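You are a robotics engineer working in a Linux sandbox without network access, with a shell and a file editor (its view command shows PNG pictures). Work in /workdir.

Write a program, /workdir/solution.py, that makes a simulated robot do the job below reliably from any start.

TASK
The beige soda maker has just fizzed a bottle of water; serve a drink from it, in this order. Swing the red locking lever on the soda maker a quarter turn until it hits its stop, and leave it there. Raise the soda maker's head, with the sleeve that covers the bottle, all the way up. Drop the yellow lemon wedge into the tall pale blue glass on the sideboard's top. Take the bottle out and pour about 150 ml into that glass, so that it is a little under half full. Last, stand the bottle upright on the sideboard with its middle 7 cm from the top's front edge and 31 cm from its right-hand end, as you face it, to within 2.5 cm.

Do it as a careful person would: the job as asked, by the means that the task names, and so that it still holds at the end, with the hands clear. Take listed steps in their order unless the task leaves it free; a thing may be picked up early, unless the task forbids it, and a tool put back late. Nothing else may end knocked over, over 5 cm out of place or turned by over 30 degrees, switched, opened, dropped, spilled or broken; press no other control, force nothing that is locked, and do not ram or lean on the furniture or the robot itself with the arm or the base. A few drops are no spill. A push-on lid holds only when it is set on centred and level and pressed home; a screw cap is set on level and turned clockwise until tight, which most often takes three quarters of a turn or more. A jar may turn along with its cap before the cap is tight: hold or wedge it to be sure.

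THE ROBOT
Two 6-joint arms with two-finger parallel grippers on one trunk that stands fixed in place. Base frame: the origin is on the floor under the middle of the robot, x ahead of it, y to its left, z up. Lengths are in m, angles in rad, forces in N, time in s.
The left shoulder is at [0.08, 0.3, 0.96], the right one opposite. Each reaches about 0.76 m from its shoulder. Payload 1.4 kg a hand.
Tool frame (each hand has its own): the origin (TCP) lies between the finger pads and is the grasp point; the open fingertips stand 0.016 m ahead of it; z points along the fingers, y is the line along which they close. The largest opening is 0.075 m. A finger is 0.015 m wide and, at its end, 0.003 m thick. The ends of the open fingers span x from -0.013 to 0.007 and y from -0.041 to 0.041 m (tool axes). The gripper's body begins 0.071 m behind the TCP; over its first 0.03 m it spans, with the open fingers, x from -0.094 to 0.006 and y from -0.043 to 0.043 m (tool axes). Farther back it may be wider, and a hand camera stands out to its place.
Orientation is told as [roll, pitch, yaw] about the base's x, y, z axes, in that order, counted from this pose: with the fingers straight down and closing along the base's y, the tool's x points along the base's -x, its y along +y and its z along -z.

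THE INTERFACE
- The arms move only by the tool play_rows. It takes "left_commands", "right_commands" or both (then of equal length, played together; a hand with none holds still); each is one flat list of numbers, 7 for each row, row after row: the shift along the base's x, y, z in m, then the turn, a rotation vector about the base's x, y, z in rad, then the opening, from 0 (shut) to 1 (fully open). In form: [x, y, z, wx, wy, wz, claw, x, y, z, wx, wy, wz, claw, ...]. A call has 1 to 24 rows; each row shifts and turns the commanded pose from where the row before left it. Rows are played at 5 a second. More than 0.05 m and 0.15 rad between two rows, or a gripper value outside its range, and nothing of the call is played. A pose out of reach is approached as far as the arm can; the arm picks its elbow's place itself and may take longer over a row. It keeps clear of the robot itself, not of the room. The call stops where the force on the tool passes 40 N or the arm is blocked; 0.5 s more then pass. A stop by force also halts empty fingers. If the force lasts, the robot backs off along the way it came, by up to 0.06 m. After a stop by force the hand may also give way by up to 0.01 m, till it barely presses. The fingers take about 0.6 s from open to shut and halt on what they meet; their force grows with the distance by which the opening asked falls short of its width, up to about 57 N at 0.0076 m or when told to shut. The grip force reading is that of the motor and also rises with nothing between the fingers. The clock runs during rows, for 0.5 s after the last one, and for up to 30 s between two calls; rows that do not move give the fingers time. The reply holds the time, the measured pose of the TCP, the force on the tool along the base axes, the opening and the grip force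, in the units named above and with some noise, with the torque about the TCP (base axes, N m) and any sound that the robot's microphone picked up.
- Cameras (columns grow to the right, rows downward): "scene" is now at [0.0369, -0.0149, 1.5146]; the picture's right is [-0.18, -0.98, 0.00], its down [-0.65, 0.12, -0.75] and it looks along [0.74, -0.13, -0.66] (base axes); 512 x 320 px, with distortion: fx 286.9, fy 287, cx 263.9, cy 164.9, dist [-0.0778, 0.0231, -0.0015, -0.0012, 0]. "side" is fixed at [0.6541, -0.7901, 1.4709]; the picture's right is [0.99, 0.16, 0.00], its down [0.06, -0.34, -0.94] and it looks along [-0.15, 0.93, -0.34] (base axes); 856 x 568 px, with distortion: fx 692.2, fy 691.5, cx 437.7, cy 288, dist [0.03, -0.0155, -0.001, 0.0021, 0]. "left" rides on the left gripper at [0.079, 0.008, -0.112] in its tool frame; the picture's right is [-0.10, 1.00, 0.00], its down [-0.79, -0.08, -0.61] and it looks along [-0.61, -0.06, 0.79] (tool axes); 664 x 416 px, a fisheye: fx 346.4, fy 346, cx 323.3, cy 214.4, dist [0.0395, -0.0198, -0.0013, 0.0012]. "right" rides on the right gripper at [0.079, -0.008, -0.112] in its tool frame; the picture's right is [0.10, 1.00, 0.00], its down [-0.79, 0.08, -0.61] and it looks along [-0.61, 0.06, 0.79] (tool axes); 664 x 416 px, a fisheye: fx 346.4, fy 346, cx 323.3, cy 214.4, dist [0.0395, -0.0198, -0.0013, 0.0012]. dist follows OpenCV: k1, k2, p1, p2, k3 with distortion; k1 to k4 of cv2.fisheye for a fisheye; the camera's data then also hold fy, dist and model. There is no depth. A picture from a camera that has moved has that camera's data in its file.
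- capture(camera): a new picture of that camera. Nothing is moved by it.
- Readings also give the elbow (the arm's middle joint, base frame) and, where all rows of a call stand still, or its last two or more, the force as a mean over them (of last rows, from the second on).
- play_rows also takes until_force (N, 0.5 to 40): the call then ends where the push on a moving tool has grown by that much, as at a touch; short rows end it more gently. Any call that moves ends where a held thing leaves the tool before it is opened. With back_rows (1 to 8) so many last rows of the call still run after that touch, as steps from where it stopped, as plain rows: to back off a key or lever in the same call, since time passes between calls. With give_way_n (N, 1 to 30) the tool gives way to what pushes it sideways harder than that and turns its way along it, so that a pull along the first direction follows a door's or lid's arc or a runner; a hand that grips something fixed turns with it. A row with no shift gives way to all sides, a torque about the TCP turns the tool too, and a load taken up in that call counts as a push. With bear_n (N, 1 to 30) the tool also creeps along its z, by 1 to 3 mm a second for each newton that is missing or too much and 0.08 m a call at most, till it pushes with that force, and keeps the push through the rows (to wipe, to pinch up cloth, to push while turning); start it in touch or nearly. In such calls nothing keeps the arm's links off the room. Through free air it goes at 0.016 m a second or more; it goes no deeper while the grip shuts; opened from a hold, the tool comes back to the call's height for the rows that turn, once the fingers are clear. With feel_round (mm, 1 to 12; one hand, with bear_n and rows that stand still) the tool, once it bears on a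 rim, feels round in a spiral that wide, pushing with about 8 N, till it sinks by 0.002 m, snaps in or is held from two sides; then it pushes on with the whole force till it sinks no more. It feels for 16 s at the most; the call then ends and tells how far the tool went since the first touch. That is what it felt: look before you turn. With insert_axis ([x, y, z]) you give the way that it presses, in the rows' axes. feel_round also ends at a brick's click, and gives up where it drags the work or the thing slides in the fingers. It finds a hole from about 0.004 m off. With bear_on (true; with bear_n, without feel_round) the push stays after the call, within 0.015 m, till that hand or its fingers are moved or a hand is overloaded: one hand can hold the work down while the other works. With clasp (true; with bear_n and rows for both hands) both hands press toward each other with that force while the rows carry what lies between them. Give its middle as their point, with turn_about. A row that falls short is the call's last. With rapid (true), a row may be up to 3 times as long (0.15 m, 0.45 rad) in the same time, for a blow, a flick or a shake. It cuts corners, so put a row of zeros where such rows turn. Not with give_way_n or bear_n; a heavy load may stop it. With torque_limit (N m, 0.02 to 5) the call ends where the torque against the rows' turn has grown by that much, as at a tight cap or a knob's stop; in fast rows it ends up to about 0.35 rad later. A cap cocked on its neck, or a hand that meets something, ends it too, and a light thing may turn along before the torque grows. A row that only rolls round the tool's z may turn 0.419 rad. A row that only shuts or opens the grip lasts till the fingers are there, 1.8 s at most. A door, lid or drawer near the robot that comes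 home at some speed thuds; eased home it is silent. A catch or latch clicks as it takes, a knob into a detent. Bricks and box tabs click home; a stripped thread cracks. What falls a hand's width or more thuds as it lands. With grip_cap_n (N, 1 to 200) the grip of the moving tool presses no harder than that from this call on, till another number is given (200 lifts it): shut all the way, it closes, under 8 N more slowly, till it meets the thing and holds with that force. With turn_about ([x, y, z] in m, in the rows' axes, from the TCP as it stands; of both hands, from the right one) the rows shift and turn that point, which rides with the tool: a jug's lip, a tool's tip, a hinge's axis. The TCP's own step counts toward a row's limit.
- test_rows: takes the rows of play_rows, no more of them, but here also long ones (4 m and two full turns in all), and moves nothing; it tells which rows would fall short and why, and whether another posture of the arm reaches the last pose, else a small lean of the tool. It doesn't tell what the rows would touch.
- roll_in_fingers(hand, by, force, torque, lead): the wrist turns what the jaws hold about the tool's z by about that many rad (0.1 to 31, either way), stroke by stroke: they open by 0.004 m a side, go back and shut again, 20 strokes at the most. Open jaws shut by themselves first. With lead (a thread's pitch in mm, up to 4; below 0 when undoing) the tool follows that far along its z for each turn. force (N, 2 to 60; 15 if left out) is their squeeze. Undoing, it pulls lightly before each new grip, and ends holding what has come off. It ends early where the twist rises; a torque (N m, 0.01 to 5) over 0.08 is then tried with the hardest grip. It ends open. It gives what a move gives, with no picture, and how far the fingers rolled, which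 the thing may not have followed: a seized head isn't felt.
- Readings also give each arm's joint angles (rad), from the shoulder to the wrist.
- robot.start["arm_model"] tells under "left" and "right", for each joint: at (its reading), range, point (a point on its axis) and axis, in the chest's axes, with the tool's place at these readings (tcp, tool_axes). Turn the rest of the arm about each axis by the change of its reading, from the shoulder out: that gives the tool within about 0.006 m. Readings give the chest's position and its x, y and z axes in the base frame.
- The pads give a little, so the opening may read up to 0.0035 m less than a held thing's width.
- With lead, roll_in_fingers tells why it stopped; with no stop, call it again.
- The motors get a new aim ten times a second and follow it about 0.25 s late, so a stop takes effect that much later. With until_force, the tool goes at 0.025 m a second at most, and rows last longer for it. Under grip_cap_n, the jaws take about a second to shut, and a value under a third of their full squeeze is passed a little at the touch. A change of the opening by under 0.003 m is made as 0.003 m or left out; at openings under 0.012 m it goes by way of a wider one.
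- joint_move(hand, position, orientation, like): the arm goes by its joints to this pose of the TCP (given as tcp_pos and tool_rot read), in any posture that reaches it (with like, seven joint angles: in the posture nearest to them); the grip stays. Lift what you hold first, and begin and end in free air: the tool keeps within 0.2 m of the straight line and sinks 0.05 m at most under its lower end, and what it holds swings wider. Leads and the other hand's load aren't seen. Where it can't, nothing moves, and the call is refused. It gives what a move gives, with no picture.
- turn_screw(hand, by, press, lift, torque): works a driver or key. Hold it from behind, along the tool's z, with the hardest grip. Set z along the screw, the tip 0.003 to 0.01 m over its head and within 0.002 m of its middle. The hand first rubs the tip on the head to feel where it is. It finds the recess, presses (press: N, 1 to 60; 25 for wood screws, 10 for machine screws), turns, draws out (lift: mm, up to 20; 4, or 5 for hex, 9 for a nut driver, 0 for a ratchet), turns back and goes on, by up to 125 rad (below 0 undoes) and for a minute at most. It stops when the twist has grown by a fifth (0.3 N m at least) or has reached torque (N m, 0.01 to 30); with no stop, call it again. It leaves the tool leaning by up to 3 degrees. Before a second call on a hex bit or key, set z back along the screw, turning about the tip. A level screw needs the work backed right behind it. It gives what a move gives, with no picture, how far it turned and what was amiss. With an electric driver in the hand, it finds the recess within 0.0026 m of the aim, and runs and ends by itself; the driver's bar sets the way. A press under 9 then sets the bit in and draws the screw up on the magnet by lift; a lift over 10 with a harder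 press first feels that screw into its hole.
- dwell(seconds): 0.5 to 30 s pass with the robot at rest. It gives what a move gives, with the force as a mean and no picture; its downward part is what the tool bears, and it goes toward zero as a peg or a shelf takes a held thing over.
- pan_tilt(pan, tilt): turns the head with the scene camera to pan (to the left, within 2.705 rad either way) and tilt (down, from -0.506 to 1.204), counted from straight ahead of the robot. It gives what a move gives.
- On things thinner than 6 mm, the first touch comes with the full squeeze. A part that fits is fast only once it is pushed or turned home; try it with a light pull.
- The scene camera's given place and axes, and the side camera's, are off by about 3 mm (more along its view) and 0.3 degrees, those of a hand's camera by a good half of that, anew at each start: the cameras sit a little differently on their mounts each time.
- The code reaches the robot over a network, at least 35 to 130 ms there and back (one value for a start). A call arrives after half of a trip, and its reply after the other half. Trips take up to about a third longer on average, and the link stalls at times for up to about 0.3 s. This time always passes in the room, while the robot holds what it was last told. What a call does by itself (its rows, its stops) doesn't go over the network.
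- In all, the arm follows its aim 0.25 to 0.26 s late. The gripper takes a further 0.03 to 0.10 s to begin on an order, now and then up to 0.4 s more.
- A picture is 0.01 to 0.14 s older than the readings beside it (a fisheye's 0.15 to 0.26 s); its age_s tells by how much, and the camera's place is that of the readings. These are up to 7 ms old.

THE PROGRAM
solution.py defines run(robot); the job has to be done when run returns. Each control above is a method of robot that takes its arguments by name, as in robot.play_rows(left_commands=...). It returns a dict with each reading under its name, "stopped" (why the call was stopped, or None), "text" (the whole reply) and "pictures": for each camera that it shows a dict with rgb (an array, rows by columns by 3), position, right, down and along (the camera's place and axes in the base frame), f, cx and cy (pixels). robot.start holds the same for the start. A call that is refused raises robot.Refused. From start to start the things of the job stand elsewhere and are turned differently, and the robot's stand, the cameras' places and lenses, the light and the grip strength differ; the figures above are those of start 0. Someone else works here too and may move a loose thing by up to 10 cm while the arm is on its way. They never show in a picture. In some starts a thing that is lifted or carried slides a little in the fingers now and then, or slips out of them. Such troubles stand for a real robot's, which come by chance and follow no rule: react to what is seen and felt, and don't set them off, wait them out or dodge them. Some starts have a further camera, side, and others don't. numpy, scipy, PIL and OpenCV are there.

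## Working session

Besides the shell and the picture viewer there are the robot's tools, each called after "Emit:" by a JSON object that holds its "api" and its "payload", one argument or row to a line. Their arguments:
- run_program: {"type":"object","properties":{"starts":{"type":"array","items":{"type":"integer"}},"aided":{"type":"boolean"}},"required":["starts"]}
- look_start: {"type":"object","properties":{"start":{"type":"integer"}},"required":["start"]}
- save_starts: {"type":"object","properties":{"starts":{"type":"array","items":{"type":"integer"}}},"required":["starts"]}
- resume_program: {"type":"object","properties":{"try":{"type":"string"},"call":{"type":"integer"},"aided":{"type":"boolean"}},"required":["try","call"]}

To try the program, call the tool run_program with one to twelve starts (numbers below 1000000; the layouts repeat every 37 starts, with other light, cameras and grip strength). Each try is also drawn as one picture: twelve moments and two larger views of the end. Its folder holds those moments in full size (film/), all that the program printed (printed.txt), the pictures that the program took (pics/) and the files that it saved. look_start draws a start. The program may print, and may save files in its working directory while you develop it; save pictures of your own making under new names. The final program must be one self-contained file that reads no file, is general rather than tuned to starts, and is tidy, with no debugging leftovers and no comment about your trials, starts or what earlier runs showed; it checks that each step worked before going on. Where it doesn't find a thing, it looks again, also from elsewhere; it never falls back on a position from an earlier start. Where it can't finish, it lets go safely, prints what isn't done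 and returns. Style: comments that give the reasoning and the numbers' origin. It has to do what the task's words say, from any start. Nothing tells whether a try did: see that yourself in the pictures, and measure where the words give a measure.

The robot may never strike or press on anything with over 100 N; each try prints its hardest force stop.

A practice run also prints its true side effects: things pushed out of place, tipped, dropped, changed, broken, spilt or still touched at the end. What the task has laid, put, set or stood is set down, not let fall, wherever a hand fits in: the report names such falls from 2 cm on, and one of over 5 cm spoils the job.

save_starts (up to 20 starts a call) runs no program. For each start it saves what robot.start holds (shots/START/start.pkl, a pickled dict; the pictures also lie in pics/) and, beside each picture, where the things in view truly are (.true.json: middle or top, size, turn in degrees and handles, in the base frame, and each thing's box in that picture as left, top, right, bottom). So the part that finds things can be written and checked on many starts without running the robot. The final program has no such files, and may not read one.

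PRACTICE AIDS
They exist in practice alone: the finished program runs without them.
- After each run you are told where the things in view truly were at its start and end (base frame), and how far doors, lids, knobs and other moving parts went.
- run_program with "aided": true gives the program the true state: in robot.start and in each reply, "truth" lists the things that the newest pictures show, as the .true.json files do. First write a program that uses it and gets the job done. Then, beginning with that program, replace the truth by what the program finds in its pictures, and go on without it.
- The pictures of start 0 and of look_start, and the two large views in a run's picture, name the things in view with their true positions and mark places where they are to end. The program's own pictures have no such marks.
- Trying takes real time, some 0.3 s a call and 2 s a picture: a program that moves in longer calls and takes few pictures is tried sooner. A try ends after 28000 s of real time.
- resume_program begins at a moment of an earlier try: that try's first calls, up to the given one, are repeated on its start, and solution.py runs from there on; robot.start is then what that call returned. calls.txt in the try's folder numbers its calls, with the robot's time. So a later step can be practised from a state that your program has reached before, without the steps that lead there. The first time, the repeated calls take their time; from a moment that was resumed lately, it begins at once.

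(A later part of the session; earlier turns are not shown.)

```bash
cd /workdir; cat src/20_vision.py src/25_things.py
```

```text
# ---------------------------------------------------------------- pictures

class View:
    """A picture with its camera. hidden marks pixels that show the robot itself."""

    def __init__(self, camera):
        self.rgb, self.f = camera["rgb"], camera["f"]
        self.eye = np.asarray(camera["position"], float)
        self.axes = np.array([camera["right"], camera["down"], camera["along"]], float)
        self.focal = np.array([self.f, camera.get("fy", self.f)])
        self.centre = np.array([camera["cx"], camera["cy"]])
        self.fisheye = camera.get("model") == "fisheye"
        self.k = np.r_[camera.get("dist", []), np.zeros(5)]
        self.height, self.width = self.rgb.shape[:2]
        self.hidden = np.zeros((self.height, self.width), np.uint8)
        # Logarithms make the light's strength and cast drop out of all differences.
        # The channels are brightness, red against blue, and green against the two.
        r, g, b = np.moveaxis(np.log(self.rgb.astype(np.float32) + 12), 2, 0)
        self.tones = cv2.GaussianBlur(np.dstack([(r + g + b) / 3, 2 * (r - b), 2 * g - r - b]), (0, 0), 0.7)
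        self._edges = None

    def _bend(self, a, b):
        k1, k2, p1, p2, k3 = self.k[:5]
        rr = a * a + b * b
        return (1 + rr * (k1 + rr * (k2 + rr * k3)), 2 * p1 * a * b + p2 * (rr + 2 * a * a),
                p1 * (rr + 2 * b * b) + 2 * p2 * a * b)

    def _swell(self, angle):
        return np.polyval([*self.k[3::-1], 1], angle * angle)

    def pixel(self, P):
        x, y, z = np.moveaxis((np.asarray(P) - self.eye) @ self.axes.T, -1, 0)
        if self.fisheye:
            r = np.hypot(x, y) + 1e-12
            angle = np.minimum(np.arctan2(r, z), 1.6)
            u, v = np.array([x, y]) / r * angle * self._swell(angle)
        else:
            z = np.maximum(z, 0.4 * np.hypot(x, y) + 1e-6)  # the lens model holds only near the picture
            scale, du, dv = self._bend(x / z, y / z)
            u, v = x / z * scale + du, y / z * scale + dv
        return np.stack([u, v], -1) * self.focal + self.centre

    def ray(self, pixels):
        u, v = np.moveaxis((np.asarray(pixels, float) - self.centre) / self.focal, -1, 0)
        if self.fisheye:
            angle = r = np.hypot(u, v) + 1e-12
            for _ in range(10):
                angle = r / self._swell(angle)
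            d = [u / r * np.sin(angle), v / r * np.sin(angle), np.cos(angle)]
        else:
            a, b = u, v
            for _ in range(20):
                scale, du, dv = self._bend(a, b)
                a, b = (u - du) / scale, (v - dv) / scale
            d = [a, b, np.ones_like(a)]
        return unit(np.stack(d, -1) @ self.axes)

    def on_level(self, pixels, z):
        d = self.ray(pixels)
        return self.eye + d * (z - self.eye[2]) / d[..., 2:]

    def correct(self, shift, twist):
        """Move the camera to where it was found to be."""
        self.eye, self.axes = self.eye + shift, self.axes @ twist.T

    def sample(self, pixels, image=None):
        q = np.asarray(pixels, np.float32)
        return cv2.remap(self.tones if image is None else image, q[..., 0], q[..., 1], cv2.INTER_LINEAR,
                         borderMode=cv2.BORDER_REPLICATE)

    def shows(self, pixels, margin=3):
        u, v = np.moveaxis(np.round(pixels).astype(int), -1, 0)
        inside = (u >= margin) & (u < self.width - margin) & (v >= margin) & (v < self.height - margin)
        return inside & (self.hidden[np.clip(v, 0, self.height - 1), np.clip(u, 0, self.width - 1)] == 0)

    def rim(self, solid):
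        """Indices of the corners on a convex solid's outline."""
        d = solid - self.eye
        w = unit(unit(d).mean(0))
        u = unit(np.cross(w, [0.01, 0.02, 1.0]))
        flat = np.stack([d @ u, d @ np.cross(w, u)], 1) / np.maximum(d @ w, 1e-3)[:, None]
        return ConvexHull(flat, qhull_options="QJ").vertices

    def cover(self, solid, grow=0):
        """Mask of the pixels that a convex solid covers."""
        corners = solid[self.rim(solid)]
        loop = np.linspace(corners, np.roll(corners, -1, 0), 8, endpoint=False, axis=1).reshape(-1, 3)
        mask = np.zeros_like(self.hidden)
        cv2.fillPoly(mask, [np.round(self.pixel(loop)).astype(np.int32)], 1)
        return cv2.dilate(mask, np.ones((2 * grow + 1,) * 2, np.uint8))

    def edges(self):
        """Twelve maps, one per direction, of how clear an edge across that direction is (0 to 1)."""
        if self._edges is None:
            soft = cv2.GaussianBlur(self.tones, (0, 0), 0.8)
            gx, gy = cv2.Sobel(soft, -1, 1, 0) / 8, cv2.Sobel(soft, -1, 0, 1) / 8
            size = [np.linalg.norm(gx * np.float32(np.cos(t)) + gy * np.float32(np.sin(t)), axis=2)
                    for t in np.arange(12) * np.pi / 12]
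            lead = [np.maximum(size[k] - 1.5 * size[k - 6], 0) * (self.hidden == 0) for k in range(12)]
            self._edges = np.array([cv2.GaussianBlur(e / (e + 0.03), (0, 0), 1.2) for e in lead])
        return self._edges

    def blobs(self, mask, least):
        """The pixels (u, v) of each patch of the mask, largest first."""
        count, labels, stats, _ = cv2.connectedComponentsWithStats((mask & (self.hidden == 0)).astype(np.uint8))
        order = sorted((k for k in range(1, count) if stats[k, 4] >= least), key=lambda k: -stats[k, 4])
        return [np.argwhere(labels == k)[:, ::-1] for k in order]


# ---------------------------------------------------------------- fitting shapes to a picture's edges
# A shape is a function from a few numbers (place, turn, ...) to named convex solids. Those whose
# name begins with "clear" hide nothing.

def rounded_box(a, b, z, corner=0.0, edge=0.0):
    """Corners of a box over the ranges a, b, z; corner rounds its upright edges, edge its level ones."""
    steps = [(edge - edge * np.cos(t), edge - edge * np.sin(t)) for t in (deg([0, 45, 90]) if edge else [0])]
    middles = [(a[1] - corner, b[1] - corner), (a[0] + corner, b[1] - corner),
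               (a[0] + corner, b[0] + corner), (a[1] - corner, b[0] + corner)]
    return np.array([[ma + (corner - inset) * np.cos(t), mb + (corner - inset) * np.sin(t), level]
                     for rise, inset in steps for level in (z[0] + rise, z[1] - rise)
                     for k, (ma, mb) in enumerate(middles)
                     for t in deg(90 * k + np.linspace(0, 90, 5 if corner else 1))])


def lathe(*profile):
    """Corners of a round solid from (radius, height) pairs."""
    t = np.arange(32) * np.pi / 16
    return np.concatenate([np.stack([r * np.cos(t), r * np.sin(t), z + 0 * t], 1) for r, z in profile])


def behind(solid, eye, P):
    """Which points the solid hides from the eye. It counts 1.5 mm smaller, so as not to hide its own skin."""
    planes = ConvexHull(solid).equations
    near, far = (Q @ planes[:, :3].T + planes[:, 3] + 0.0015 for Q in (eye, P))
    t = near / (near - far + 1e-12)
    enters, leaves = np.where((near > 0) & (far < 0), t, 0).max(1), np.where((near < 0) & (far > 0), t, 1).min(1)
    return (enters < leaves) & ~((near > 0) & (far > 0)).any(1)


class Outline:
    """Points along the visible outlines of solids, which can be followed as the solids move."""

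    def __init__(self, view, solids, spacing):
        self.view, rows, first = view, [], 0
        for k, solid in enumerate(solids.values()):
            i = view.rim(solid)
            j, d = np.roll(i, -1), solid - view.eye
            length = np.linalg.norm(unit(d[j]) - unit(d[i]), axis=1) * view.f
            ends = np.r_[0, np.cumsum(length)]
            s = np.arange(spacing / 2, ends[-1], spacing)
            e = np.searchsorted(ends, s) - 1
            t, far = (s - ends[e]) / length[e], np.linalg.norm(d, axis=1)
            t = t * far[i[e]] / (t * far[i[e]] + (1 - t) * far[j[e]])
            rows.append([i[e] + first, j[e] + first, t, np.full(len(t), k)])
            first += len(solid)
        self.i, self.j, self.t, part = (np.concatenate(column) for column in zip(*rows))
        P = self.points(solids)
        keep = view.shows(view.pixel(P)) & ((P - view.eye) @ view.axes[2] > 0.02)
        for k, (name, solid) in enumerate(solids.items()):
            if not name.startswith("clear"):
                others = keep & (part != k)
                keep[others] = ~behind(solid, view.eye, P[others])
        self.i, self.j, self.t = self.i[keep], self.j[keep], self.t[keep]
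        self.names = np.array(list(solids))[part[keep]]
        self.pixels = view.pixel(P[keep])
        self.tangents = unit(view.pixel(self.points(solids, 1e-3)) - self.pixels)
        self.normals = self.tangents @ [[0, 1], [-1, 0]]
        self.kinds = np.round(np.arctan2(self.normals[:, 1], self.normals[:, 0]) * 12 / np.pi).astype(int) % 12

    def points(self, solids, further=0.0):
        V = np.concatenate(list(solids.values()))
        return V[self.i] + (self.t[:, None] + further) * (V[self.j] - V[self.i])

    def slopes(self, shape, x, spread):
        """The points' pixels at x, and how far they move for one spread of each number."""
        at = [self.view.pixel(self.points(shape(x + 0.01 * dx))) for dx in np.vstack([0 * spread, np.diag(spread)])]
        return at[0], 100 * (np.stack(at[1:], 2) - at[0][..., None])

    def steps(self, reach):
        """Along each point's normal: the offsets of the picture's edges, and their clearness (0 to 1)."""
        s = np.arange(-reach - 1, reach + 1.01, 0.5)
        across = self.pixels[:, None] + s[:, None] * self.normals[:, None]
        tones = np.mean([self.view.sample(across + a * self.tangents[:, None]) for a in (-1.5, 0, 1.5)], 0)
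        g = np.linalg.norm(tones[:, 2:] - tones[:, :-2], axis=2)
        a, b, c = g[:, :-2], g[:, 1:-1], g[:, 2:]
        offsets = s[2:-2] + 0.25 * np.clip((c - a) / np.maximum(2 * b - a - c, 1e-6), -1, 1)
        return offsets, np.where((b >= a) & (b > c), b * b / (b * b + 0.04 ** 2), 0)


class Fit:
    """The numbers x found, how well each outline point lies on an edge (0 to 1), and x's uncertainty."""

    def __init__(self, x, hits=np.zeros(0), names=np.zeros(0, str), error=None):
        self.x, self.hits, self.names, self.error = x, hits, names, error
        self.score = float(hits.mean()) if len(hits) else 0.0

    def part(self, name):
        hits = self.hits[np.char.startswith(self.names, name)]
        return float(hits.mean()) if len(hits) >= 4 else 0.0


def settle(view, shape, x, guess, spread, widths=(3.0, 1.8, 1.1), spacing=3.0):
    """Pull the outline onto the edges near it, in ever narrower bands (px); guess +- spread is the prior."""
    for width in widths:
        line = Outline(view, shape(x), spacing)
        if len(line.pixels) < 10:
            return Fit(x)
        A = np.einsum("ij,ijk->ik", line.normals, line.slopes(shape, x, spread)[1])
        offsets, clearness = line.steps(int(3 * width) + 2)
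        z = np.zeros(len(x))
        for _ in range(6):
            pull = clearness * np.exp(-0.5 * ((offsets - (A @ z)[:, None]) / width) ** 2)
            total = pull.sum(1)
            # Neighbouring points err alike, so four of them count as one.
            weight = total / (total + 0.25) / (4 * width ** 2)
            H = A.T @ (A * weight[:, None]) + np.eye(len(x))
            z = np.linalg.solve(H, A.T @ (weight * (pull * offsets).sum(1) / (total + 1e-9)) + (guess - x) / spread)
        x = x + z * spread
    return Fit(x, pull.max(1), line.names, np.sqrt(np.diag(np.linalg.inv(H))) * spread)


def seek(view, shape, guesses, spread, reach, tries=4):
    """Slide the outline of each guess over the picture by up to reach px, and settle it from the best places.

    The first guess is the likeliest, and the middle of the prior."""
    line = Outline(view, shape(guesses[0]), 7.0)
    if len(line.pixels) < 8:
        return Fit(guesses[0])
    pad = reach + 40
    maps = np.pad(view.edges(), ((0, 0), (pad, pad), (pad, pad)))
    places = []
    for x in guesses:
        q = view.pixel(line.points(shape(x)))
        cells = np.clip(np.round(q).astype(int), -39, [view.width + 38, view.height + 38]) + pad
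        match = sum(maps[k, v - reach:v + reach + 1:2, u - reach:u + reach + 1:2]
                    for k, (u, v) in zip(line.kinds, cells))
        for v, u in np.argwhere((match == maximum_filter(match, 5)) & (match > 0.8 * match.max())):
            places.append((match[v, u], x, q + [2 * u - reach, 2 * v - reach]))
    tried, fits = [], [Fit(guesses[0])]
    for _, x, q in sorted(places, key=lambda place: -place[0]):
        if len(tried) < tries and all(np.abs(q - other).mean() > 2.5 for other in tried):
            tried.append(q)
            for _ in range(2):
                pixels, A = line.slopes(shape, x, spread)
                A, miss = A.reshape(-1, len(x)) / 6, (q - pixels).ravel() / 6
                x = x + spread * np.linalg.solve(A.T @ A + np.eye(len(x)), A.T @ miss + (guesses[0] - x) / spread)
            fits.append(settle(view, shape, x, guesses[0], spread))
    return max(fits, key=lambda fit: fit.score)


def as_seen(solids, eye, x):
    """The solids as they appear if the camera is off by the shift x[:3] and the turn x[3:6]."""
    R = turn(x[3:6])
    return {name: eye + (solid - eye - x[:3]) @ R for name, solid in solids.items()}




def camera_error(view, solids, shift, twist):
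    """Fit how far the camera is off, which may be by about that shift and turn.

    Sliding the outline stands in for two of the turns. The third turn and the shifts are tried in ever finer steps."""
    spread, best = np.repeat([shift, twist], 3), Fit(np.zeros(6))
    steps = np.array([np.r_[shift * np.array(s[:3]), twist * s[3] * view.axes[2]]
                      for s in itertools.product((0, -1, 1), repeat=4)])
    for share in (1.3, 0.45):
        reach = int(2 * share * view.f * twist) + 8
        fit = seek(view, lambda x: as_seen(solids, view.eye, x), best.x + share * steps, spread, reach)
        best = max(best, fit, key=lambda fit: fit.score)
    return best
# ---------------------------------------------------------------- the things
# Their sizes were measured in calibrated pictures. Where they stand is always seen anew.

TOP = 0.86  # height of the sideboard's top
# The maker's frame: origin under the nozzle, a toward its back, b to its left, z from the floor.
PIVOT = np.array([0.050, -0.058, 1.185])  # the lever's shaft, at half height of its red flag
HEAD_TRAVEL = 0.135
TAB_UNDERSIDE = 1.1227
BASE_TOP = 0.874
MAKER_BODY = {
    "base": rounded_box((-0.0705, 0.160), (-0.065, 0.065), (TOP, BASE_TOP), 0.04, 0.003),
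    "column": rounded_box((0.0594, 0.1557), (-0.0502, 0.0502), (BASE_TOP, 1.30), 0.0285, 0.0065),
    "rail": rounded_box((0.0577, 0.0604), (-0.0113, 0.0113), (1.09, 1.2895))}
MAKER_HEAD = {
    "head": rounded_box((-0.0493, 0.0562), (-0.04, 0.04), (1.1124, 1.1553), 0.025, 0.0095),
    "tab": rounded_box((-0.0746, -0.0483), (-0.025, 0.025), (TAB_UNDERSIDE, 1.1326), 0.002, 0.002),
    "collar": lathe((0.0233, 1.1042), (0.0233, 1.1134))}
FLAG = rounded_box((-0.0038, 0.0038), (-0.0305, 0.018), (-0.012, 0.012), 0.002, 0.002)
LATCH_TOP, HEAD_UNDERSIDE = 1.168, 1.1124
# The bottle, from its foot up: body, cone and neck.
BOTTLE_R, NECK_R, SHOULDER_H, NECK_H, BOTTLE_H = 0.04, 0.0165, 0.1575, 0.213, 0.23
BOTTLE = {"clear bottle": lathe((BOTTLE_R, 0), (BOTTLE_R, SHOULDER_H), (NECK_R, NECK_H))}
GLASS_R, RIM, GLASS_FLOOR = 0.036, TOP + 0.13, TOP + 0.008
GLASS = {"clear glass": lathe((0.0317, TOP), (GLASS_R, RIM)),
         "clear glass, outer rim": lathe((GLASS_R, RIM - 3e-4), (GLASS_R, RIM)),
         "clear glass, inner rim": lathe((0.0337, RIM - 3e-4), (0.0337, RIM))}
LEMON = rounded_box((-0.021, 0.021), (-0.006, 0.006), (TOP, TOP + 0.014), 0.0055)
LEMON_Z = TOP + 0.007
SLAB, TOP_DEPTH = 0.02, 0.5  # the thickness of the sideboard's top, and from its front edge to the wall


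def moved(solids, place):
    return {name: place + solid for name, solid in solids.items()}


def glass_inside(z):
    """The glass's inner radius at that height."""
    return np.interp(z, [GLASS_FLOOR, RIM], [0.0287, 0.0335])


def glass_holds(z):
    """The ml in the glass with the water at that height: a cone's frustum, less 5 ml for the wedge."""
    r0, r = glass_inside(GLASS_FLOOR), glass_inside(z)
    return 1e6 * np.pi / 3 * (z - GLASS_FLOOR) * (r0 * r0 + r0 * r + r * r) - 5


def tilt_that_leaves(ml):
    """The bottle's tilt at which so much lies under its lip, summed over slices of its inside."""
    z, x = np.arange(0.004, BOTTLE_H, 0.001)[:, None], np.arange(-BOTTLE_R, BOTTLE_R, 0.0005)
    lip = NECK_R - 0.0025
    r = np.interp(z, [SHOULDER_H, NECK_H], [BOTTLE_R - 0.001, lip])
    cells = np.sqrt(np.maximum(r * r - x * x, 0))  # twice this in m, by 1 by 0.5 mm, is this in ml
    tilts = deg(np.arange(100, 39, -1.0))
    return np.interp(ml, [cells[(z - BOTTLE_H) * np.cos(t) < (x - lip) * np.sin(t)].sum() for t in tilts], tilts)


class Frame:
    """Where a thing stands and which way it faces."""

    def __init__(self, x, y, yaw=0.0):
        self.origin, self.yaw = np.array([x, y, 0.0]), yaw

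    def place(self, local):
        return self.origin + np.asarray(local) @ about(2, self.yaw).T

    def local(self, point):
        return (np.asarray(point) - self.origin) @ about(2, self.yaw)


class Maker(Frame):
    def __init__(self, x, y, yaw, lever=0.0, lift=0.0):
        super().__init__(x, y, yaw)
        self.lever, self.lift = lever, lift

    def solids(self, bottle=True):
        parts = {**MAKER_BODY, **moved(MAKER_HEAD, self.lift * UP), "flag": PIVOT + FLAG @ about(2, self.lever).T,
                 **(moved(BOTTLE, BASE_TOP * UP) if bottle else {})}
        return {name: self.place(solid) for name, solid in parts.items()}

    def changed(self, **numbers):
        x, y, _ = self.origin
        return Maker(**{"x": x, "y": y, "yaw": self.yaw, "lever": self.lever, "lift": self.lift, **numbers})

    def body_blocks(self):
        return [block(self.place([0.045, 0, 0]), self.yaw, 0.115, 0.065, TOP, BASE_TOP, 0.04),
                block(self.place([0.107, 0, 0]), self.yaw, 0.05, 0.05, TOP, 1.30, 0.028),
                block(self.place([0.075, -0.055, 0]), self.yaw, 0.032, 0.014, 1.14, 1.153)]  # the lever's bracket

    def head_blocks(self):
        """Head, collar, fizz button, nozzle and, last, the tab."""
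        z = self.lift
        return [block(self.place([0.003, 0, 0]), self.yaw, 0.053, 0.04, 1.119 + z, 1.148 + z, 0.025),
                block(self.place([0.003, 0, 0]), self.yaw, 0.048, 0.035, HEAD_UNDERSIDE + z, 1.156 + z, 0.02),
                post(self.origin, 0.0233, 1.104 + z, 1.12 + z),
                post(self.place([0.005, 0, 0]), 0.022, 1.15 + z, 1.164 + z),
                post(self.origin, 0.003, 0.976 + z, 1.11 + z),
                block(self.place([-0.06, 0, 0]), self.yaw, 0.015, 0.025, TAB_UNDERSIDE + z, 1.133 + z)]

    def lever_blocks(self):
        """The red flag and the steel latch under it."""
        yaw = self.yaw + self.lever
        pivot, left = self.place(PIVOT), heading(yaw + np.pi / 2)
        return [block(pivot - 0.006 * left, yaw, 0.004, 0.0245, 1.173, 1.197),
                block(pivot + 0.017 * left, yaw, 0.005, 0.023, 1.156, LATCH_TOP)]


def bottle_blocks(foot):
    z = foot[2]
    return [post(foot, BOTTLE_R, z, z + 0.172), post(foot, 0.034, z, z + 0.192), post(foot, 0.026, z, z + NECK_H),
            post(foot, NECK_R, z, z + BOTTLE_H)]
```

```bash
cd /workdir; cat src/30_arm.py
```

```text
# ---------------------------------------------------------------- one arm

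# The joints act like springs with dry friction. Both were measured against the robot's readings.
STIFFNESS = np.array([80.0, 80.0, 80.0, 16.0, 10.0, 10.0])       # N m per rad
FRICTION = np.array([3.0, 12.5, 7.0, 6.5, 4.5, 4.5]) / 1000      # rad by which a joint stops short
STILL = [0.0] * 6


class Arm:
    """Moves one hand. Poses are true ones: the motors' readings, put right by what the camera found."""

    def __init__(self, robot, readings, side):
        self.robot, self.readings, self.side = robot, readings, side
        self.error = np.zeros(6)                         # from the stance as read to the true one
        self.opening = min(1.0, self.gap() / FULL_GAP)
        self.load = np.zeros((0, 4))                     # balls that fill what the hand carries
        self.push_at = np.zeros(3)                       # where the push acts, in the tool frame
        self.heard = ""
        self.start_afresh()

    def start_afresh(self):
        self.told = self.read()                          # the pose that the robot last was told
        self.goal = self.told                            # the pose that it is meant to read
        self.lead = (np.zeros(3), np.eye(3))             # what trim() found it has to be told on top
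        self.slack = np.zeros(6)                         # the way each joint last went, -1 to 1
        self.push = np.zeros(3)                          # the force that the hand is meant to exert

    def value(self, name):
        return self.readings[f"{self.side}_{name}"]

    def gap(self):
        return float(self.value("finger_gap"))

    def read(self):
        R = Rotation.from_euler("xyz", self.value("tool_rot")).as_matrix() @ FINGERS_DOWN
        return np.array(self.value("tcp_pos"), float), R

    def true(self, pose):
        return poses_of(self.side, stance_of(self.side, [pose]) + self.error)[0]

    def pose(self):
        return self.true(self.read())

    def meant(self):
        return self.true(self.goal)

    def as_read(self, poses):
        return poses_of(self.side, stance_of(self.side, poses) - self.error)

    def spare(self, poses):
        """The reach that is left at each pose."""
        return np.minimum(joints_for(self.side, poses)[1], joints_for(self.side, self.as_read(poses))[1])

    def balls(self, gap):
        return np.vstack([hand_balls(self.side, round(gap, 3)), self.load])

    def hide_in(self, view):
        """Mask this arm in a picture from another camera; 0.015 m more covers the readings' error."""
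        p, R = self.pose()
        links, balls = links_at(self.side, joints_for(self.side, [(p, R)])[0])[2][0], self.balls(self.gap())
        for centre, radius in zip(np.vstack([links, p + balls[:, :3] @ R.T]), np.r_[LINK_RADII, balls[:, 3]]):
            depth = (centre - view.eye) @ view.axes[2]
            if depth > 0.1:
                u, v = view.pixel(centre)
                cv2.circle(view.hidden, (int(u), int(v)), int((radius + 0.015) * view.f / depth), 1, -1)

    def rows_for(self, q):
        """Rows that bring the joints to q, against their friction and with the push."""
        P, R, _ = links_at(self.side, q + np.vstack([np.zeros(6), 1e-4 * np.eye(6)]))
        spot = P + R @ self.push_at
        torque = (spot[1:] - spot[0]) @ self.push / 1e-4
        q = q + FRICTION * self.slack + torque / STIFFNESS
        (p,), (R,), _ = links_at(self.side, q)
        rows = []
        for p, R in between(self.told, (p + self.lead[0], self.lead[1] @ R), 0.048, 0.145):
            rows.append([*(p - self.told[0]), *turn_of(R @ self.told[1].T)])
            self.told = (p, R)
        return rows

    def rows_through(self, poses, speed, push=None):
        """Rows through the poses at that speed (m/s), while the push changes to the one given."""
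        step, angle = speed / 5, min(0.13, speed * 1.2)
        fine = along([self.goal] + self.as_read(poses), min(step / 5, 0.002), angle / 5)
        # Near full stretch the true hand strays from its readings unless the elbow goes slowly.
        bend = np.maximum(joints_for(self.side, fine)[0][:, 2] - FOREARM_KINK, 0.25)
        cost = np.cumsum([0] + [max(np.linalg.norm(b[0] - a[0]) / step, np.linalg.norm(turn_of(b[1] @ a[1].T)) / angle,
                                    elbow / 0.11) for a, b, elbow in zip(fine, fine[1:], np.abs(np.diff(np.log(bend))))])
        push = self.push if push is None else np.asarray(push, float)
        count = max(1, int(np.ceil(max(cost[-1], np.linalg.norm(push - self.push) / 4))))  # 4 N fill a row
        picks = [np.abs(cost - c).argmin() for c in np.linspace(0, cost[-1], count + 1)[:-1]] + [-1]
        Q, rows = joints_for(self.side, [fine[k] for k in picks])[0], []
        for before, q, self.push in zip(Q, Q[1:], np.linspace(self.push, push, count + 1)[1:]):
            self.slack = np.clip(self.slack + (q - before) / 0.0015, -1, 1)
            rows += self.rows_for(q)
        self.goal = fine[-1]
        return rows

    def play(self, rows, **options):
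        """Play rows of (shift, turn), and collect what was heard."""
        for first in range(0, len(rows), 24):
            flat = [float(v) for row in rows[first:first + 24] for v in (*row, self.opening)]
            reply = self.robot.play_rows(**{f"{self.side}_commands": flat}, **options)
            self.readings.update(reply)
            self.heard += "".join(line for line in reply["text"].splitlines() if line.startswith("heard"))
            if reply["stopped"] or "out of reach" in reply["text"]:
                self.start_afresh()
                raise Trouble(f"the {self.side} hand was stopped: {reply['stopped'] or 'out of reach'}")

    def follow(self, poses, speed=0.1, rest=0, push=None):
        self.play(self.rows_through(poses, speed, push) + [STILL] * rest)

    def hop(self):
        """Go to the pose last worked out by a joint move, which a sagging load can't stop as it stops rows."""
        p, R = self.told
        angles = Rotation.from_matrix(R @ FINGERS_DOWN).as_euler("xyz")
        try:
            self.readings.update(self.robot.joint_move(hand=self.side, position=p.tolist(), orientation=angles.tolist(),
                                                       like=list(self.value("joint angles"))))
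        except self.robot.Refused as refusal:
            raise Trouble(f"the {self.side} arm can't go there: {refusal}") from None
        if self.readings["stopped"]:
            raise Trouble(f"the {self.side} hand was stopped with its load: {self.readings['stopped']}")

    def carry(self, poses, push=None):
        """Go through the poses with a load, in hops so short that it neither sloshes nor swings wide."""
        for pose in along([self.meant()] + poses, 0.08, 0.45)[1:]:
            self.rows_through([pose], 0.1, push)
            self.hop()

    def miss(self):
        """Shift and turn from where the hand reads to where it is meant to."""
        p, R = self.read()
        return self.goal[0] - p, turn_of(self.goal[1] @ R.T)

    def trim(self, within=0.0015, times=3):
        """In free air, make up what the hand still misses its goal by."""
        for _ in range(times):
            d, w = self.miss()
            if np.linalg.norm(d) < within and np.linalg.norm(w) < 12 * within:
                return
            q, now = joints_for(self.side, [self.goal, self.read()])[0]
            self.slack = np.where(np.abs(q - now) > 0.002, np.sign(q - now), self.slack)
            share = min(0.85, 0.02 / np.linalg.norm(d))
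            self.lead = (self.lead[0] + share * d, turn(share * w) @ self.lead[1])
            rows = self.rows_for(q)
            self.hop() if self.push.any() else self.play(rows)

    def set_gap(self, gap, **options):
        self.opening = float(np.clip(gap / FULL_GAP, 0, 1))
        self.play([STILL] * 3, **options)

    def look(self):
        """A picture from this hand, with its own fingers masked. The hand has to be at rest."""
        reply = self.robot.capture(camera=self.side)
        self.readings.update(reply)
        view, (p, R) = View(reply["pictures"][self.side]), self.read()
        body = rounded_box((-0.094, 0.008), (-0.043, 0.043), (-0.16, -0.066))
        for solid in (finger_points(self.gap(), 1), finger_points(self.gap(), -1), body):
            view.hidden |= view.cover(p + solid @ R.T, 6)
        true_p, true_R = self.pose()
        view.correct(true_p + true_R @ R.T @ (view.eye - p) - view.eye, true_R @ R.T)
        return view

    def learn(self, view, x):
        """Take over that the camera of this view was off by the shift x[:3] and the turn x[3:6]."""
        (p, R), twist = self.pose(), turn(x[3:6])
        found = (view.eye + x[:3] + twist @ (p - view.eye), twist @ R)
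        self.error = np.subtract(*stance_of(self.side, [found, self.read()]))
        view.correct(x[:3], twist)


# ---------------------------------------------------------------- choosing how to move

class Plan:
    """One way of doing a move: a hand, its opening, its poses, and a cost for being awkward."""

    def __init__(self, arm, gap, poses, cost=0.0, **details):
        self.arm, self.gap, self.poses, self.cost = arm, gap, poses, cost
        self.__dict__.update(details)

    def gaps(self, blocks, poses=None):
        return clearance(self.arm.side, poses or self.poses, self.arm.balls(self.gap), blocks)


def best_plan(plans, room, wanted=0.005, least_spare=0.007):
    """The cheapest plan that is in reach and touches nothing, or None.

    room(plan) is its least clearance. A plan costs the more the less of that, and of spare reach, it has."""
    for arm in {plan.arm for plan in plans}:
        own = [plan for plan in plans if plan.arm is arm]
        spare = arm.spare([pose for plan in own for pose in plan.poses])
        for plan, plan.spare in zip(own, np.minimum.reduceat(spare, np.cumsum([0] + [len(p.poses) for p in own[:-1]]))):
            plan.cost += np.exp(-max(plan.spare, 0) / 0.012)
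    best = None
    for plan in sorted((plan for plan in plans if plan.spare > least_spare), key=lambda plan: plan.cost):
        if best and plan.cost >= best.cost - 0.01:
            break
        plan.room = room(plan)
        plan.cost += np.exp(-max(plan.room, 0) / wanted)
        if plan.room > 0 and (not best or plan.cost < best.cost):
            best = plan
    return best


def find_way(arm, start, goal, gap, blocks, costs=lambda poses: 0.0):
    """Poses from start to goal, or None. Where the direct way isn't clear, the arm draws in or rises for it."""
    a, b = stance_of(arm.side, [start, goal])
    plans = []
    for inward, up, share in itertools.product((0, 0.03, 0.06, 0.1, 0.15, 0.22), (0, 0.04, 0.09, 0.16), (0.5, 0.25, 0)):
        if inward or up or share == 0.5:
            vias = [a + (b - a) * t + [0, -inward, up, 0, 0, 0] for t in (share, 1 - share)]
            stances = np.concatenate([[a]] + [np.linspace(c, d, 9)[1:] for c, d in zip([a] + vias, vias + [b])])
            poses = poses_of(arm.side, stances)
            steps = np.linalg.norm(np.diff([p for p, _ in poses], axis=0), axis=1)
            plans.append(Plan(arm, gap, poses, 0.8 * steps.sum() + costs(poses), gone=np.r_[0, np.cumsum(steps)]))

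    def room(plan):
        # The ends are given, however tight they are, so that clearance counts for less near them.
        gaps, from_end = plan.gaps(blocks), np.minimum(plan.gone, plan.gone[-1] - plan.gone)
        lack = np.maximum(0.03 - np.where(plan.gone < plan.gone[-1] / 2, gaps[0], gaps[-1]), 0)
        return (gaps + lack * np.maximum(1 - from_end / 0.08, 0)).min() - 0.008

    best = best_plan(plans, room, 0.015, min(0.004, arm.spare([start])[0] - 0.002))
    return best and best.poses[1:]


def thinned(start, poses, step=0.075, angle=0.42):
    """Few of these poses, the last among them, yet so many that they lie within a hop of each other."""
    kept = [start]
    for pose, after in zip(poses, poses[1:]):
        if len(between(kept[-1], after, step, angle)) > 1:
            kept.append(pose)
    return kept[1:] + poses[-1:]
```

```bash
cd /workdir; cat src/40_finding.py
```

```text
# ---------------------------------------------------------------- finding things

HEAD_CAMERA_ERROR = np.repeat([0.003, deg(0.3)], 3)  # as the robot's description gives it
# Outlines that fit score 0.6 to 0.85; laid over something else they score under 0.55.
GOOD_FIT = 0.56


def edge_match(view, solids, parts=None):
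    """How well the outline of the solids, or of some of them, lies on the picture's edges as it stands (0 to 1)."""
    line = Outline(view, solids, 3.0)
    u, v = np.round(line.pixels).astype(int).T
    match = view.edges()[line.kinds, v, u][np.isin(line.names, list(parts or solids))]
    return float(match.sum() / (len(match) + 8))


def is_red(view):
    """The flag's pixels. Wood has as much green as lies midway between its red and blue; the flag has far less."""
    return (view.tones[..., 2] < -0.4) & (view.tones[..., 1] > 1.2)


def is_yellow(view):
    """The lemon's pixels: they have far more green than wood has, and less blue."""
    return (view.tones[..., 2] > 0.38) & (view.tones[..., 1] > 1.5)


def find_maker(view):
    """The maker and the camera's error, or None. The red flag tells about where it is, the outline the rest."""
    guesses = []
    for blob in view.blobs(is_red(view), 10)[:5]:
        flag = view.on_level(blob.mean(0), PIVOT[2])
        if np.hypot(*flag[:2]) < 1.2 and view.ray(blob.mean(0))[2] < 0:
            for yaw in np.arctan2(flag[1], flag[0]) + deg(np.arange(-80, 81, 8)):
                x = np.r_[(flag - about(2, yaw) @ (PIVOT + FLAG.mean(0)))[:2], yaw]
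                guesses.append((edge_match(view, Maker(*x).solids()), np.r_[x, np.zeros(6)]))
    fits = [settle(view, lambda x: as_seen(Maker(*x[:3]).solids(), view.eye, x[3:]), guess, guess,
                   np.r_[0.02, 0.02, 0.15, HEAD_CAMERA_ERROR])
            for _, guess in sorted(guesses, key=lambda guess: -guess[0])[:3]]
    best = max(fits, key=lambda fit: fit.score, default=Fit(None))
    return (Maker(*best.x[:3]), best.x[3:]) if best.score > GOOD_FIT else None


def find_top(view, maker):
    """The top's front right corner, facing as the top does, or None. It lies where the wood's colour ends."""
    def tones_at(frame, a, b, z):
        pixels = view.pixel(frame.place(np.stack(np.broadcast_arrays(a[:, None], b, z), -1)))
        return view.sample(pixels)[..., 1], view.shows(pixels)

    def first_end(tones, seen):
        """Along the first axis: the index at which the wood ends in most columns, and the share of these."""
        wood, both = np.abs(tones - colour) < 0.55, seen[:-4] & seen[4:]
        ends = (wood[:-4] & ~wood[4:] & both).sum(1) / (both.sum(1) + 15)
        near = np.nonzero((ends > 0.6 * ends.max()) & (np.abs(np.arange(len(ends)) - ends.argmax()) < 4))[0]
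        return np.average(near, weights=ends[near]) + 2 if len(near) else 0, ends.max()

    tones, seen = tones_at(maker, np.arange(-0.17, -0.08, 0.01), np.arange(-0.15, 0.35, 0.01), TOP)
    if not seen.any():
        return None
    colour, step, fronts = np.median(tones[seen]), 0.003, []
    # The slab's front face is of the same wood, so that the colour ends at its lower edge.
    for turned in deg(np.arange(-30, 30.1, 1.0)):
        frame = Frame(*maker.origin[:2], maker.yaw + turned)
        k, share = first_end(*tones_at(frame, np.arange(-0.1, -0.5, -step), np.arange(-0.2, 0.6, 0.008), TOP - SLAB))
        fronts.append((share, turned, -0.1 - k * step))
    share, turned, front = np.transpose(fronts)
    weights = np.maximum(share - 0.8 * share.max(), 1e-9)
    frame = Frame(*maker.origin[:2], maker.yaw + np.average(turned, weights=weights))
    front = np.average(front, weights=weights)
    tones, seen = tones_at(frame, front + np.arange(0.03, 0.47, 0.004), np.arange(-0.08, -0.8, -step), TOP)
    k, end_share = first_end(tones.T, seen.T)
    if min(share.max(), end_share) < 0.3:
        return None
    return Frame(*frame.place([front, -0.08 - k * step, 0])[:2], frame.yaw)


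def find_glass(view, spots):
    """The glass's foot, sought at these spots, or None. It is bluer than whatever is seen on either side of it."""
    across = np.cross(UP, unit((spots - view.eye) * [1, 1, 0]))
    offsets = GLASS_R * np.array([-1.35, -0.55, 0, 0.55, 1.35])
    heights = TOP + np.arange(0.015, 0.13, 0.015)
    pixels = view.pixel(spots[:, None, None] + heights[:, None, None] * UP + offsets[:, None] * across[:, None, None])
    warmth = view.sample(pixels.reshape(len(spots), -1, 2))[..., 1].reshape(pixels.shape[:-1])
    step = np.clip(warmth[..., [0, 4]].min(-1) - warmth[..., 1:4].max(-1), -0.2, 0.3)
    bluer = (step * view.shows(pixels).all(-1)).mean(1)
    fits = [Fit(None)]
    while bluer.max() > 0.05 and len(fits) < 4:
        guess = spots[bluer.argmax(), :2]
        bluer[np.linalg.norm(spots[:, :2] - guess, axis=1) < 0.04] = 0
        fits.append(settle(view, lambda x: moved(GLASS, np.r_[x, 0]), guess, guess, np.full(2, 0.02), spacing=2.0))
    best = max(fits, key=lambda fit: fit.score)
    return np.r_[best.x, 0] if best.score > GOOD_FIT else None


def find_lemon(view, may_lie_at):
    """The wedge as it lies on the top, or None: a yellow patch of its size, turned as the patch is drawn out."""
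    def patch_of(frame):
        solid = frame.place(LEMON)
        m = cv2.moments(view.pixel(solid[view.rim(solid)]).astype(np.float32))
        return m["m00"], np.array([[m["m10"], m["m01"]], [m["mu20"] - m["mu02"], 2 * m["mu11"]]]) / m["m00"]

    for blob in view.blobs(is_yellow(view), 12):
        middle, spread = blob.mean(0), np.cov(blob.T)
        spot = view.on_level(middle, LEMON_Z)
        if view.ray(middle)[2] > -0.05 or not may_lie_at(spot):
            continue
        drawn_out = [spread[0, 0] - spread[1, 1], 2 * spread[0, 1]]
        frame = min((Frame(*spot[:2], yaw) for yaw in deg(np.arange(0, 180, 4))),
                    key=lambda frame: np.linalg.norm(patch_of(frame)[1][1] - drawn_out))
        area, (centre, _) = patch_of(frame)
        if 0.45 < len(blob) / area < 2.2:
            return Frame(*(2 * spot - view.on_level(centre, LEMON_Z))[:2], frame.yaw)
    return None


# The maker's moving parts: their solids, and the values that they may take.
MOVING = {"lever": (["flag"], deg(np.arange(0, 91, 3))), "lift": (list(MAKER_HEAD), np.arange(0, 0.136, 0.003))}


def fit_moving(view, maker, name, shift, twist):
    """Fit the camera's error and, as a seventh number, the maker's lever or lift. It may not be as expected."""
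    parts, values = MOVING[name]
    spread, fits = np.r_[np.repeat([shift, twist], 3) / 2, 3 * values[1]], []

    def shape(x):
        return as_seen(maker.changed(**{name: x[6]}).solids(), view.eye, x)

    for left_out in ([], parts):
        error = camera_error(view, {k: v for k, v in maker.solids().items() if k not in left_out}, shift, twist).x
        match = np.array([edge_match(view, shape(np.r_[error, value]), parts) for value in values])
        peaks = sorted(np.nonzero(match == maximum_filter(match, 3))[0], key=lambda k: -match[k])[:3]
        fits += [settle(view, shape, guess, guess, spread) for guess in (np.r_[error, values[k]] for k in peaks)]
        best = max(fits, key=lambda fit: fit.score + fit.part(parts[0]))
        if best.score > GOOD_FIT and abs(best.x[6] - getattr(maker, name)) < 2 * values[1]:
            break
    return best


def find_again(view, solids, foot, within):
    """The foot of a round thing that stood about there, or None."""
    reach = int(within * view.f / np.linalg.norm(foot + 0.1 * UP - view.eye)) + 4
    steps = within / 2 * np.array(list(itertools.product((0, -1, 1), repeat=2)))
    fit = seek(view, lambda x: moved(solids, np.r_[x, foot[2]]), foot[:2] + steps, np.full(2, within), reach)
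    return np.r_[fit.x, foot[2]] if fit.score > GOOD_FIT else None


def unrolled(view, axis, radii, heights):
    """The brightness on a round wall, by height and by angle from its point nearest the camera; those angles."""
    angles = deg(np.arange(-180, 180, 3))
    around = np.array([heading(azimuth(view.eye - axis) + angle) for angle in angles])
    pixels = view.pixel(axis * [1, 1, 0] + np.multiply.outer(radii + 0 * heights, around) + heights[:, None, None] * UP)
    return np.where(view.shows(pixels), view.sample(pixels)[..., 0], np.nan), np.abs(angles)


def bottle_holds(view, foot):
    """The ml in the standing bottle, or None. It looks some 9% brighter below the water's line than above it."""
    heights = foot[2] + np.arange(0.03, SHOULDER_H, 0.001)
    wall, angles = unrolled(view, foot, BOTTLE_R - 0.001, heights)
    step = np.nan_to_num(np.clip(wall[:-8] - wall[8:], -0.1, 0.1))[:, angles < deg(55)].mean(1)
    peak = (step > 0.7 * step.max()) & (np.abs(np.arange(len(step)) - step.argmax()) < 10)
    if step.max() < 0.06:
        return None
    return 1e6 * np.pi * (BOTTLE_R - 0.001) ** 2 * (heights[4:-4][peak].mean() - foot[2] - 0.002)


def water_in(view, glass):
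    """The ml in the glass, or None. The water's edge is a dark line on both walls, with brighter water under it.

    The wedge hides it below 0.035 m. Edges seen through the empty glass score under 0.02, water over 0.026."""
    heights = np.arange(TOP + 0.025, RIM - 0.02, 0.0005)
    wall, angles = unrolled(view, glass, glass_inside(heights), heights)
    wall = gaussian_filter(wall, (1.6, 1.5), mode=("nearest", "wrap"))
    under, at, over = wall[:-14], wall[7:-7], wall[14:]
    step = np.nan_to_num(np.clip(under - at, -0.04, 0.04))
    line = np.nan_to_num(np.clip(np.minimum(under, over) - at, -0.03, 0.03))
    far = line[:, angles > deg(115)].mean(1)  # seen through the water, the far line lies 1 to 3 mm lower
    score = (step + line)[:, angles < deg(55)].mean(1) + np.max([np.roll(far, k) for k in (2, 4, 6)], 0)
    score[heights[7:-7] < TOP + 0.035] = 0
    return glass_holds(heights[7:-7][score.argmax()]) if score.max() > 0.023 else None
```

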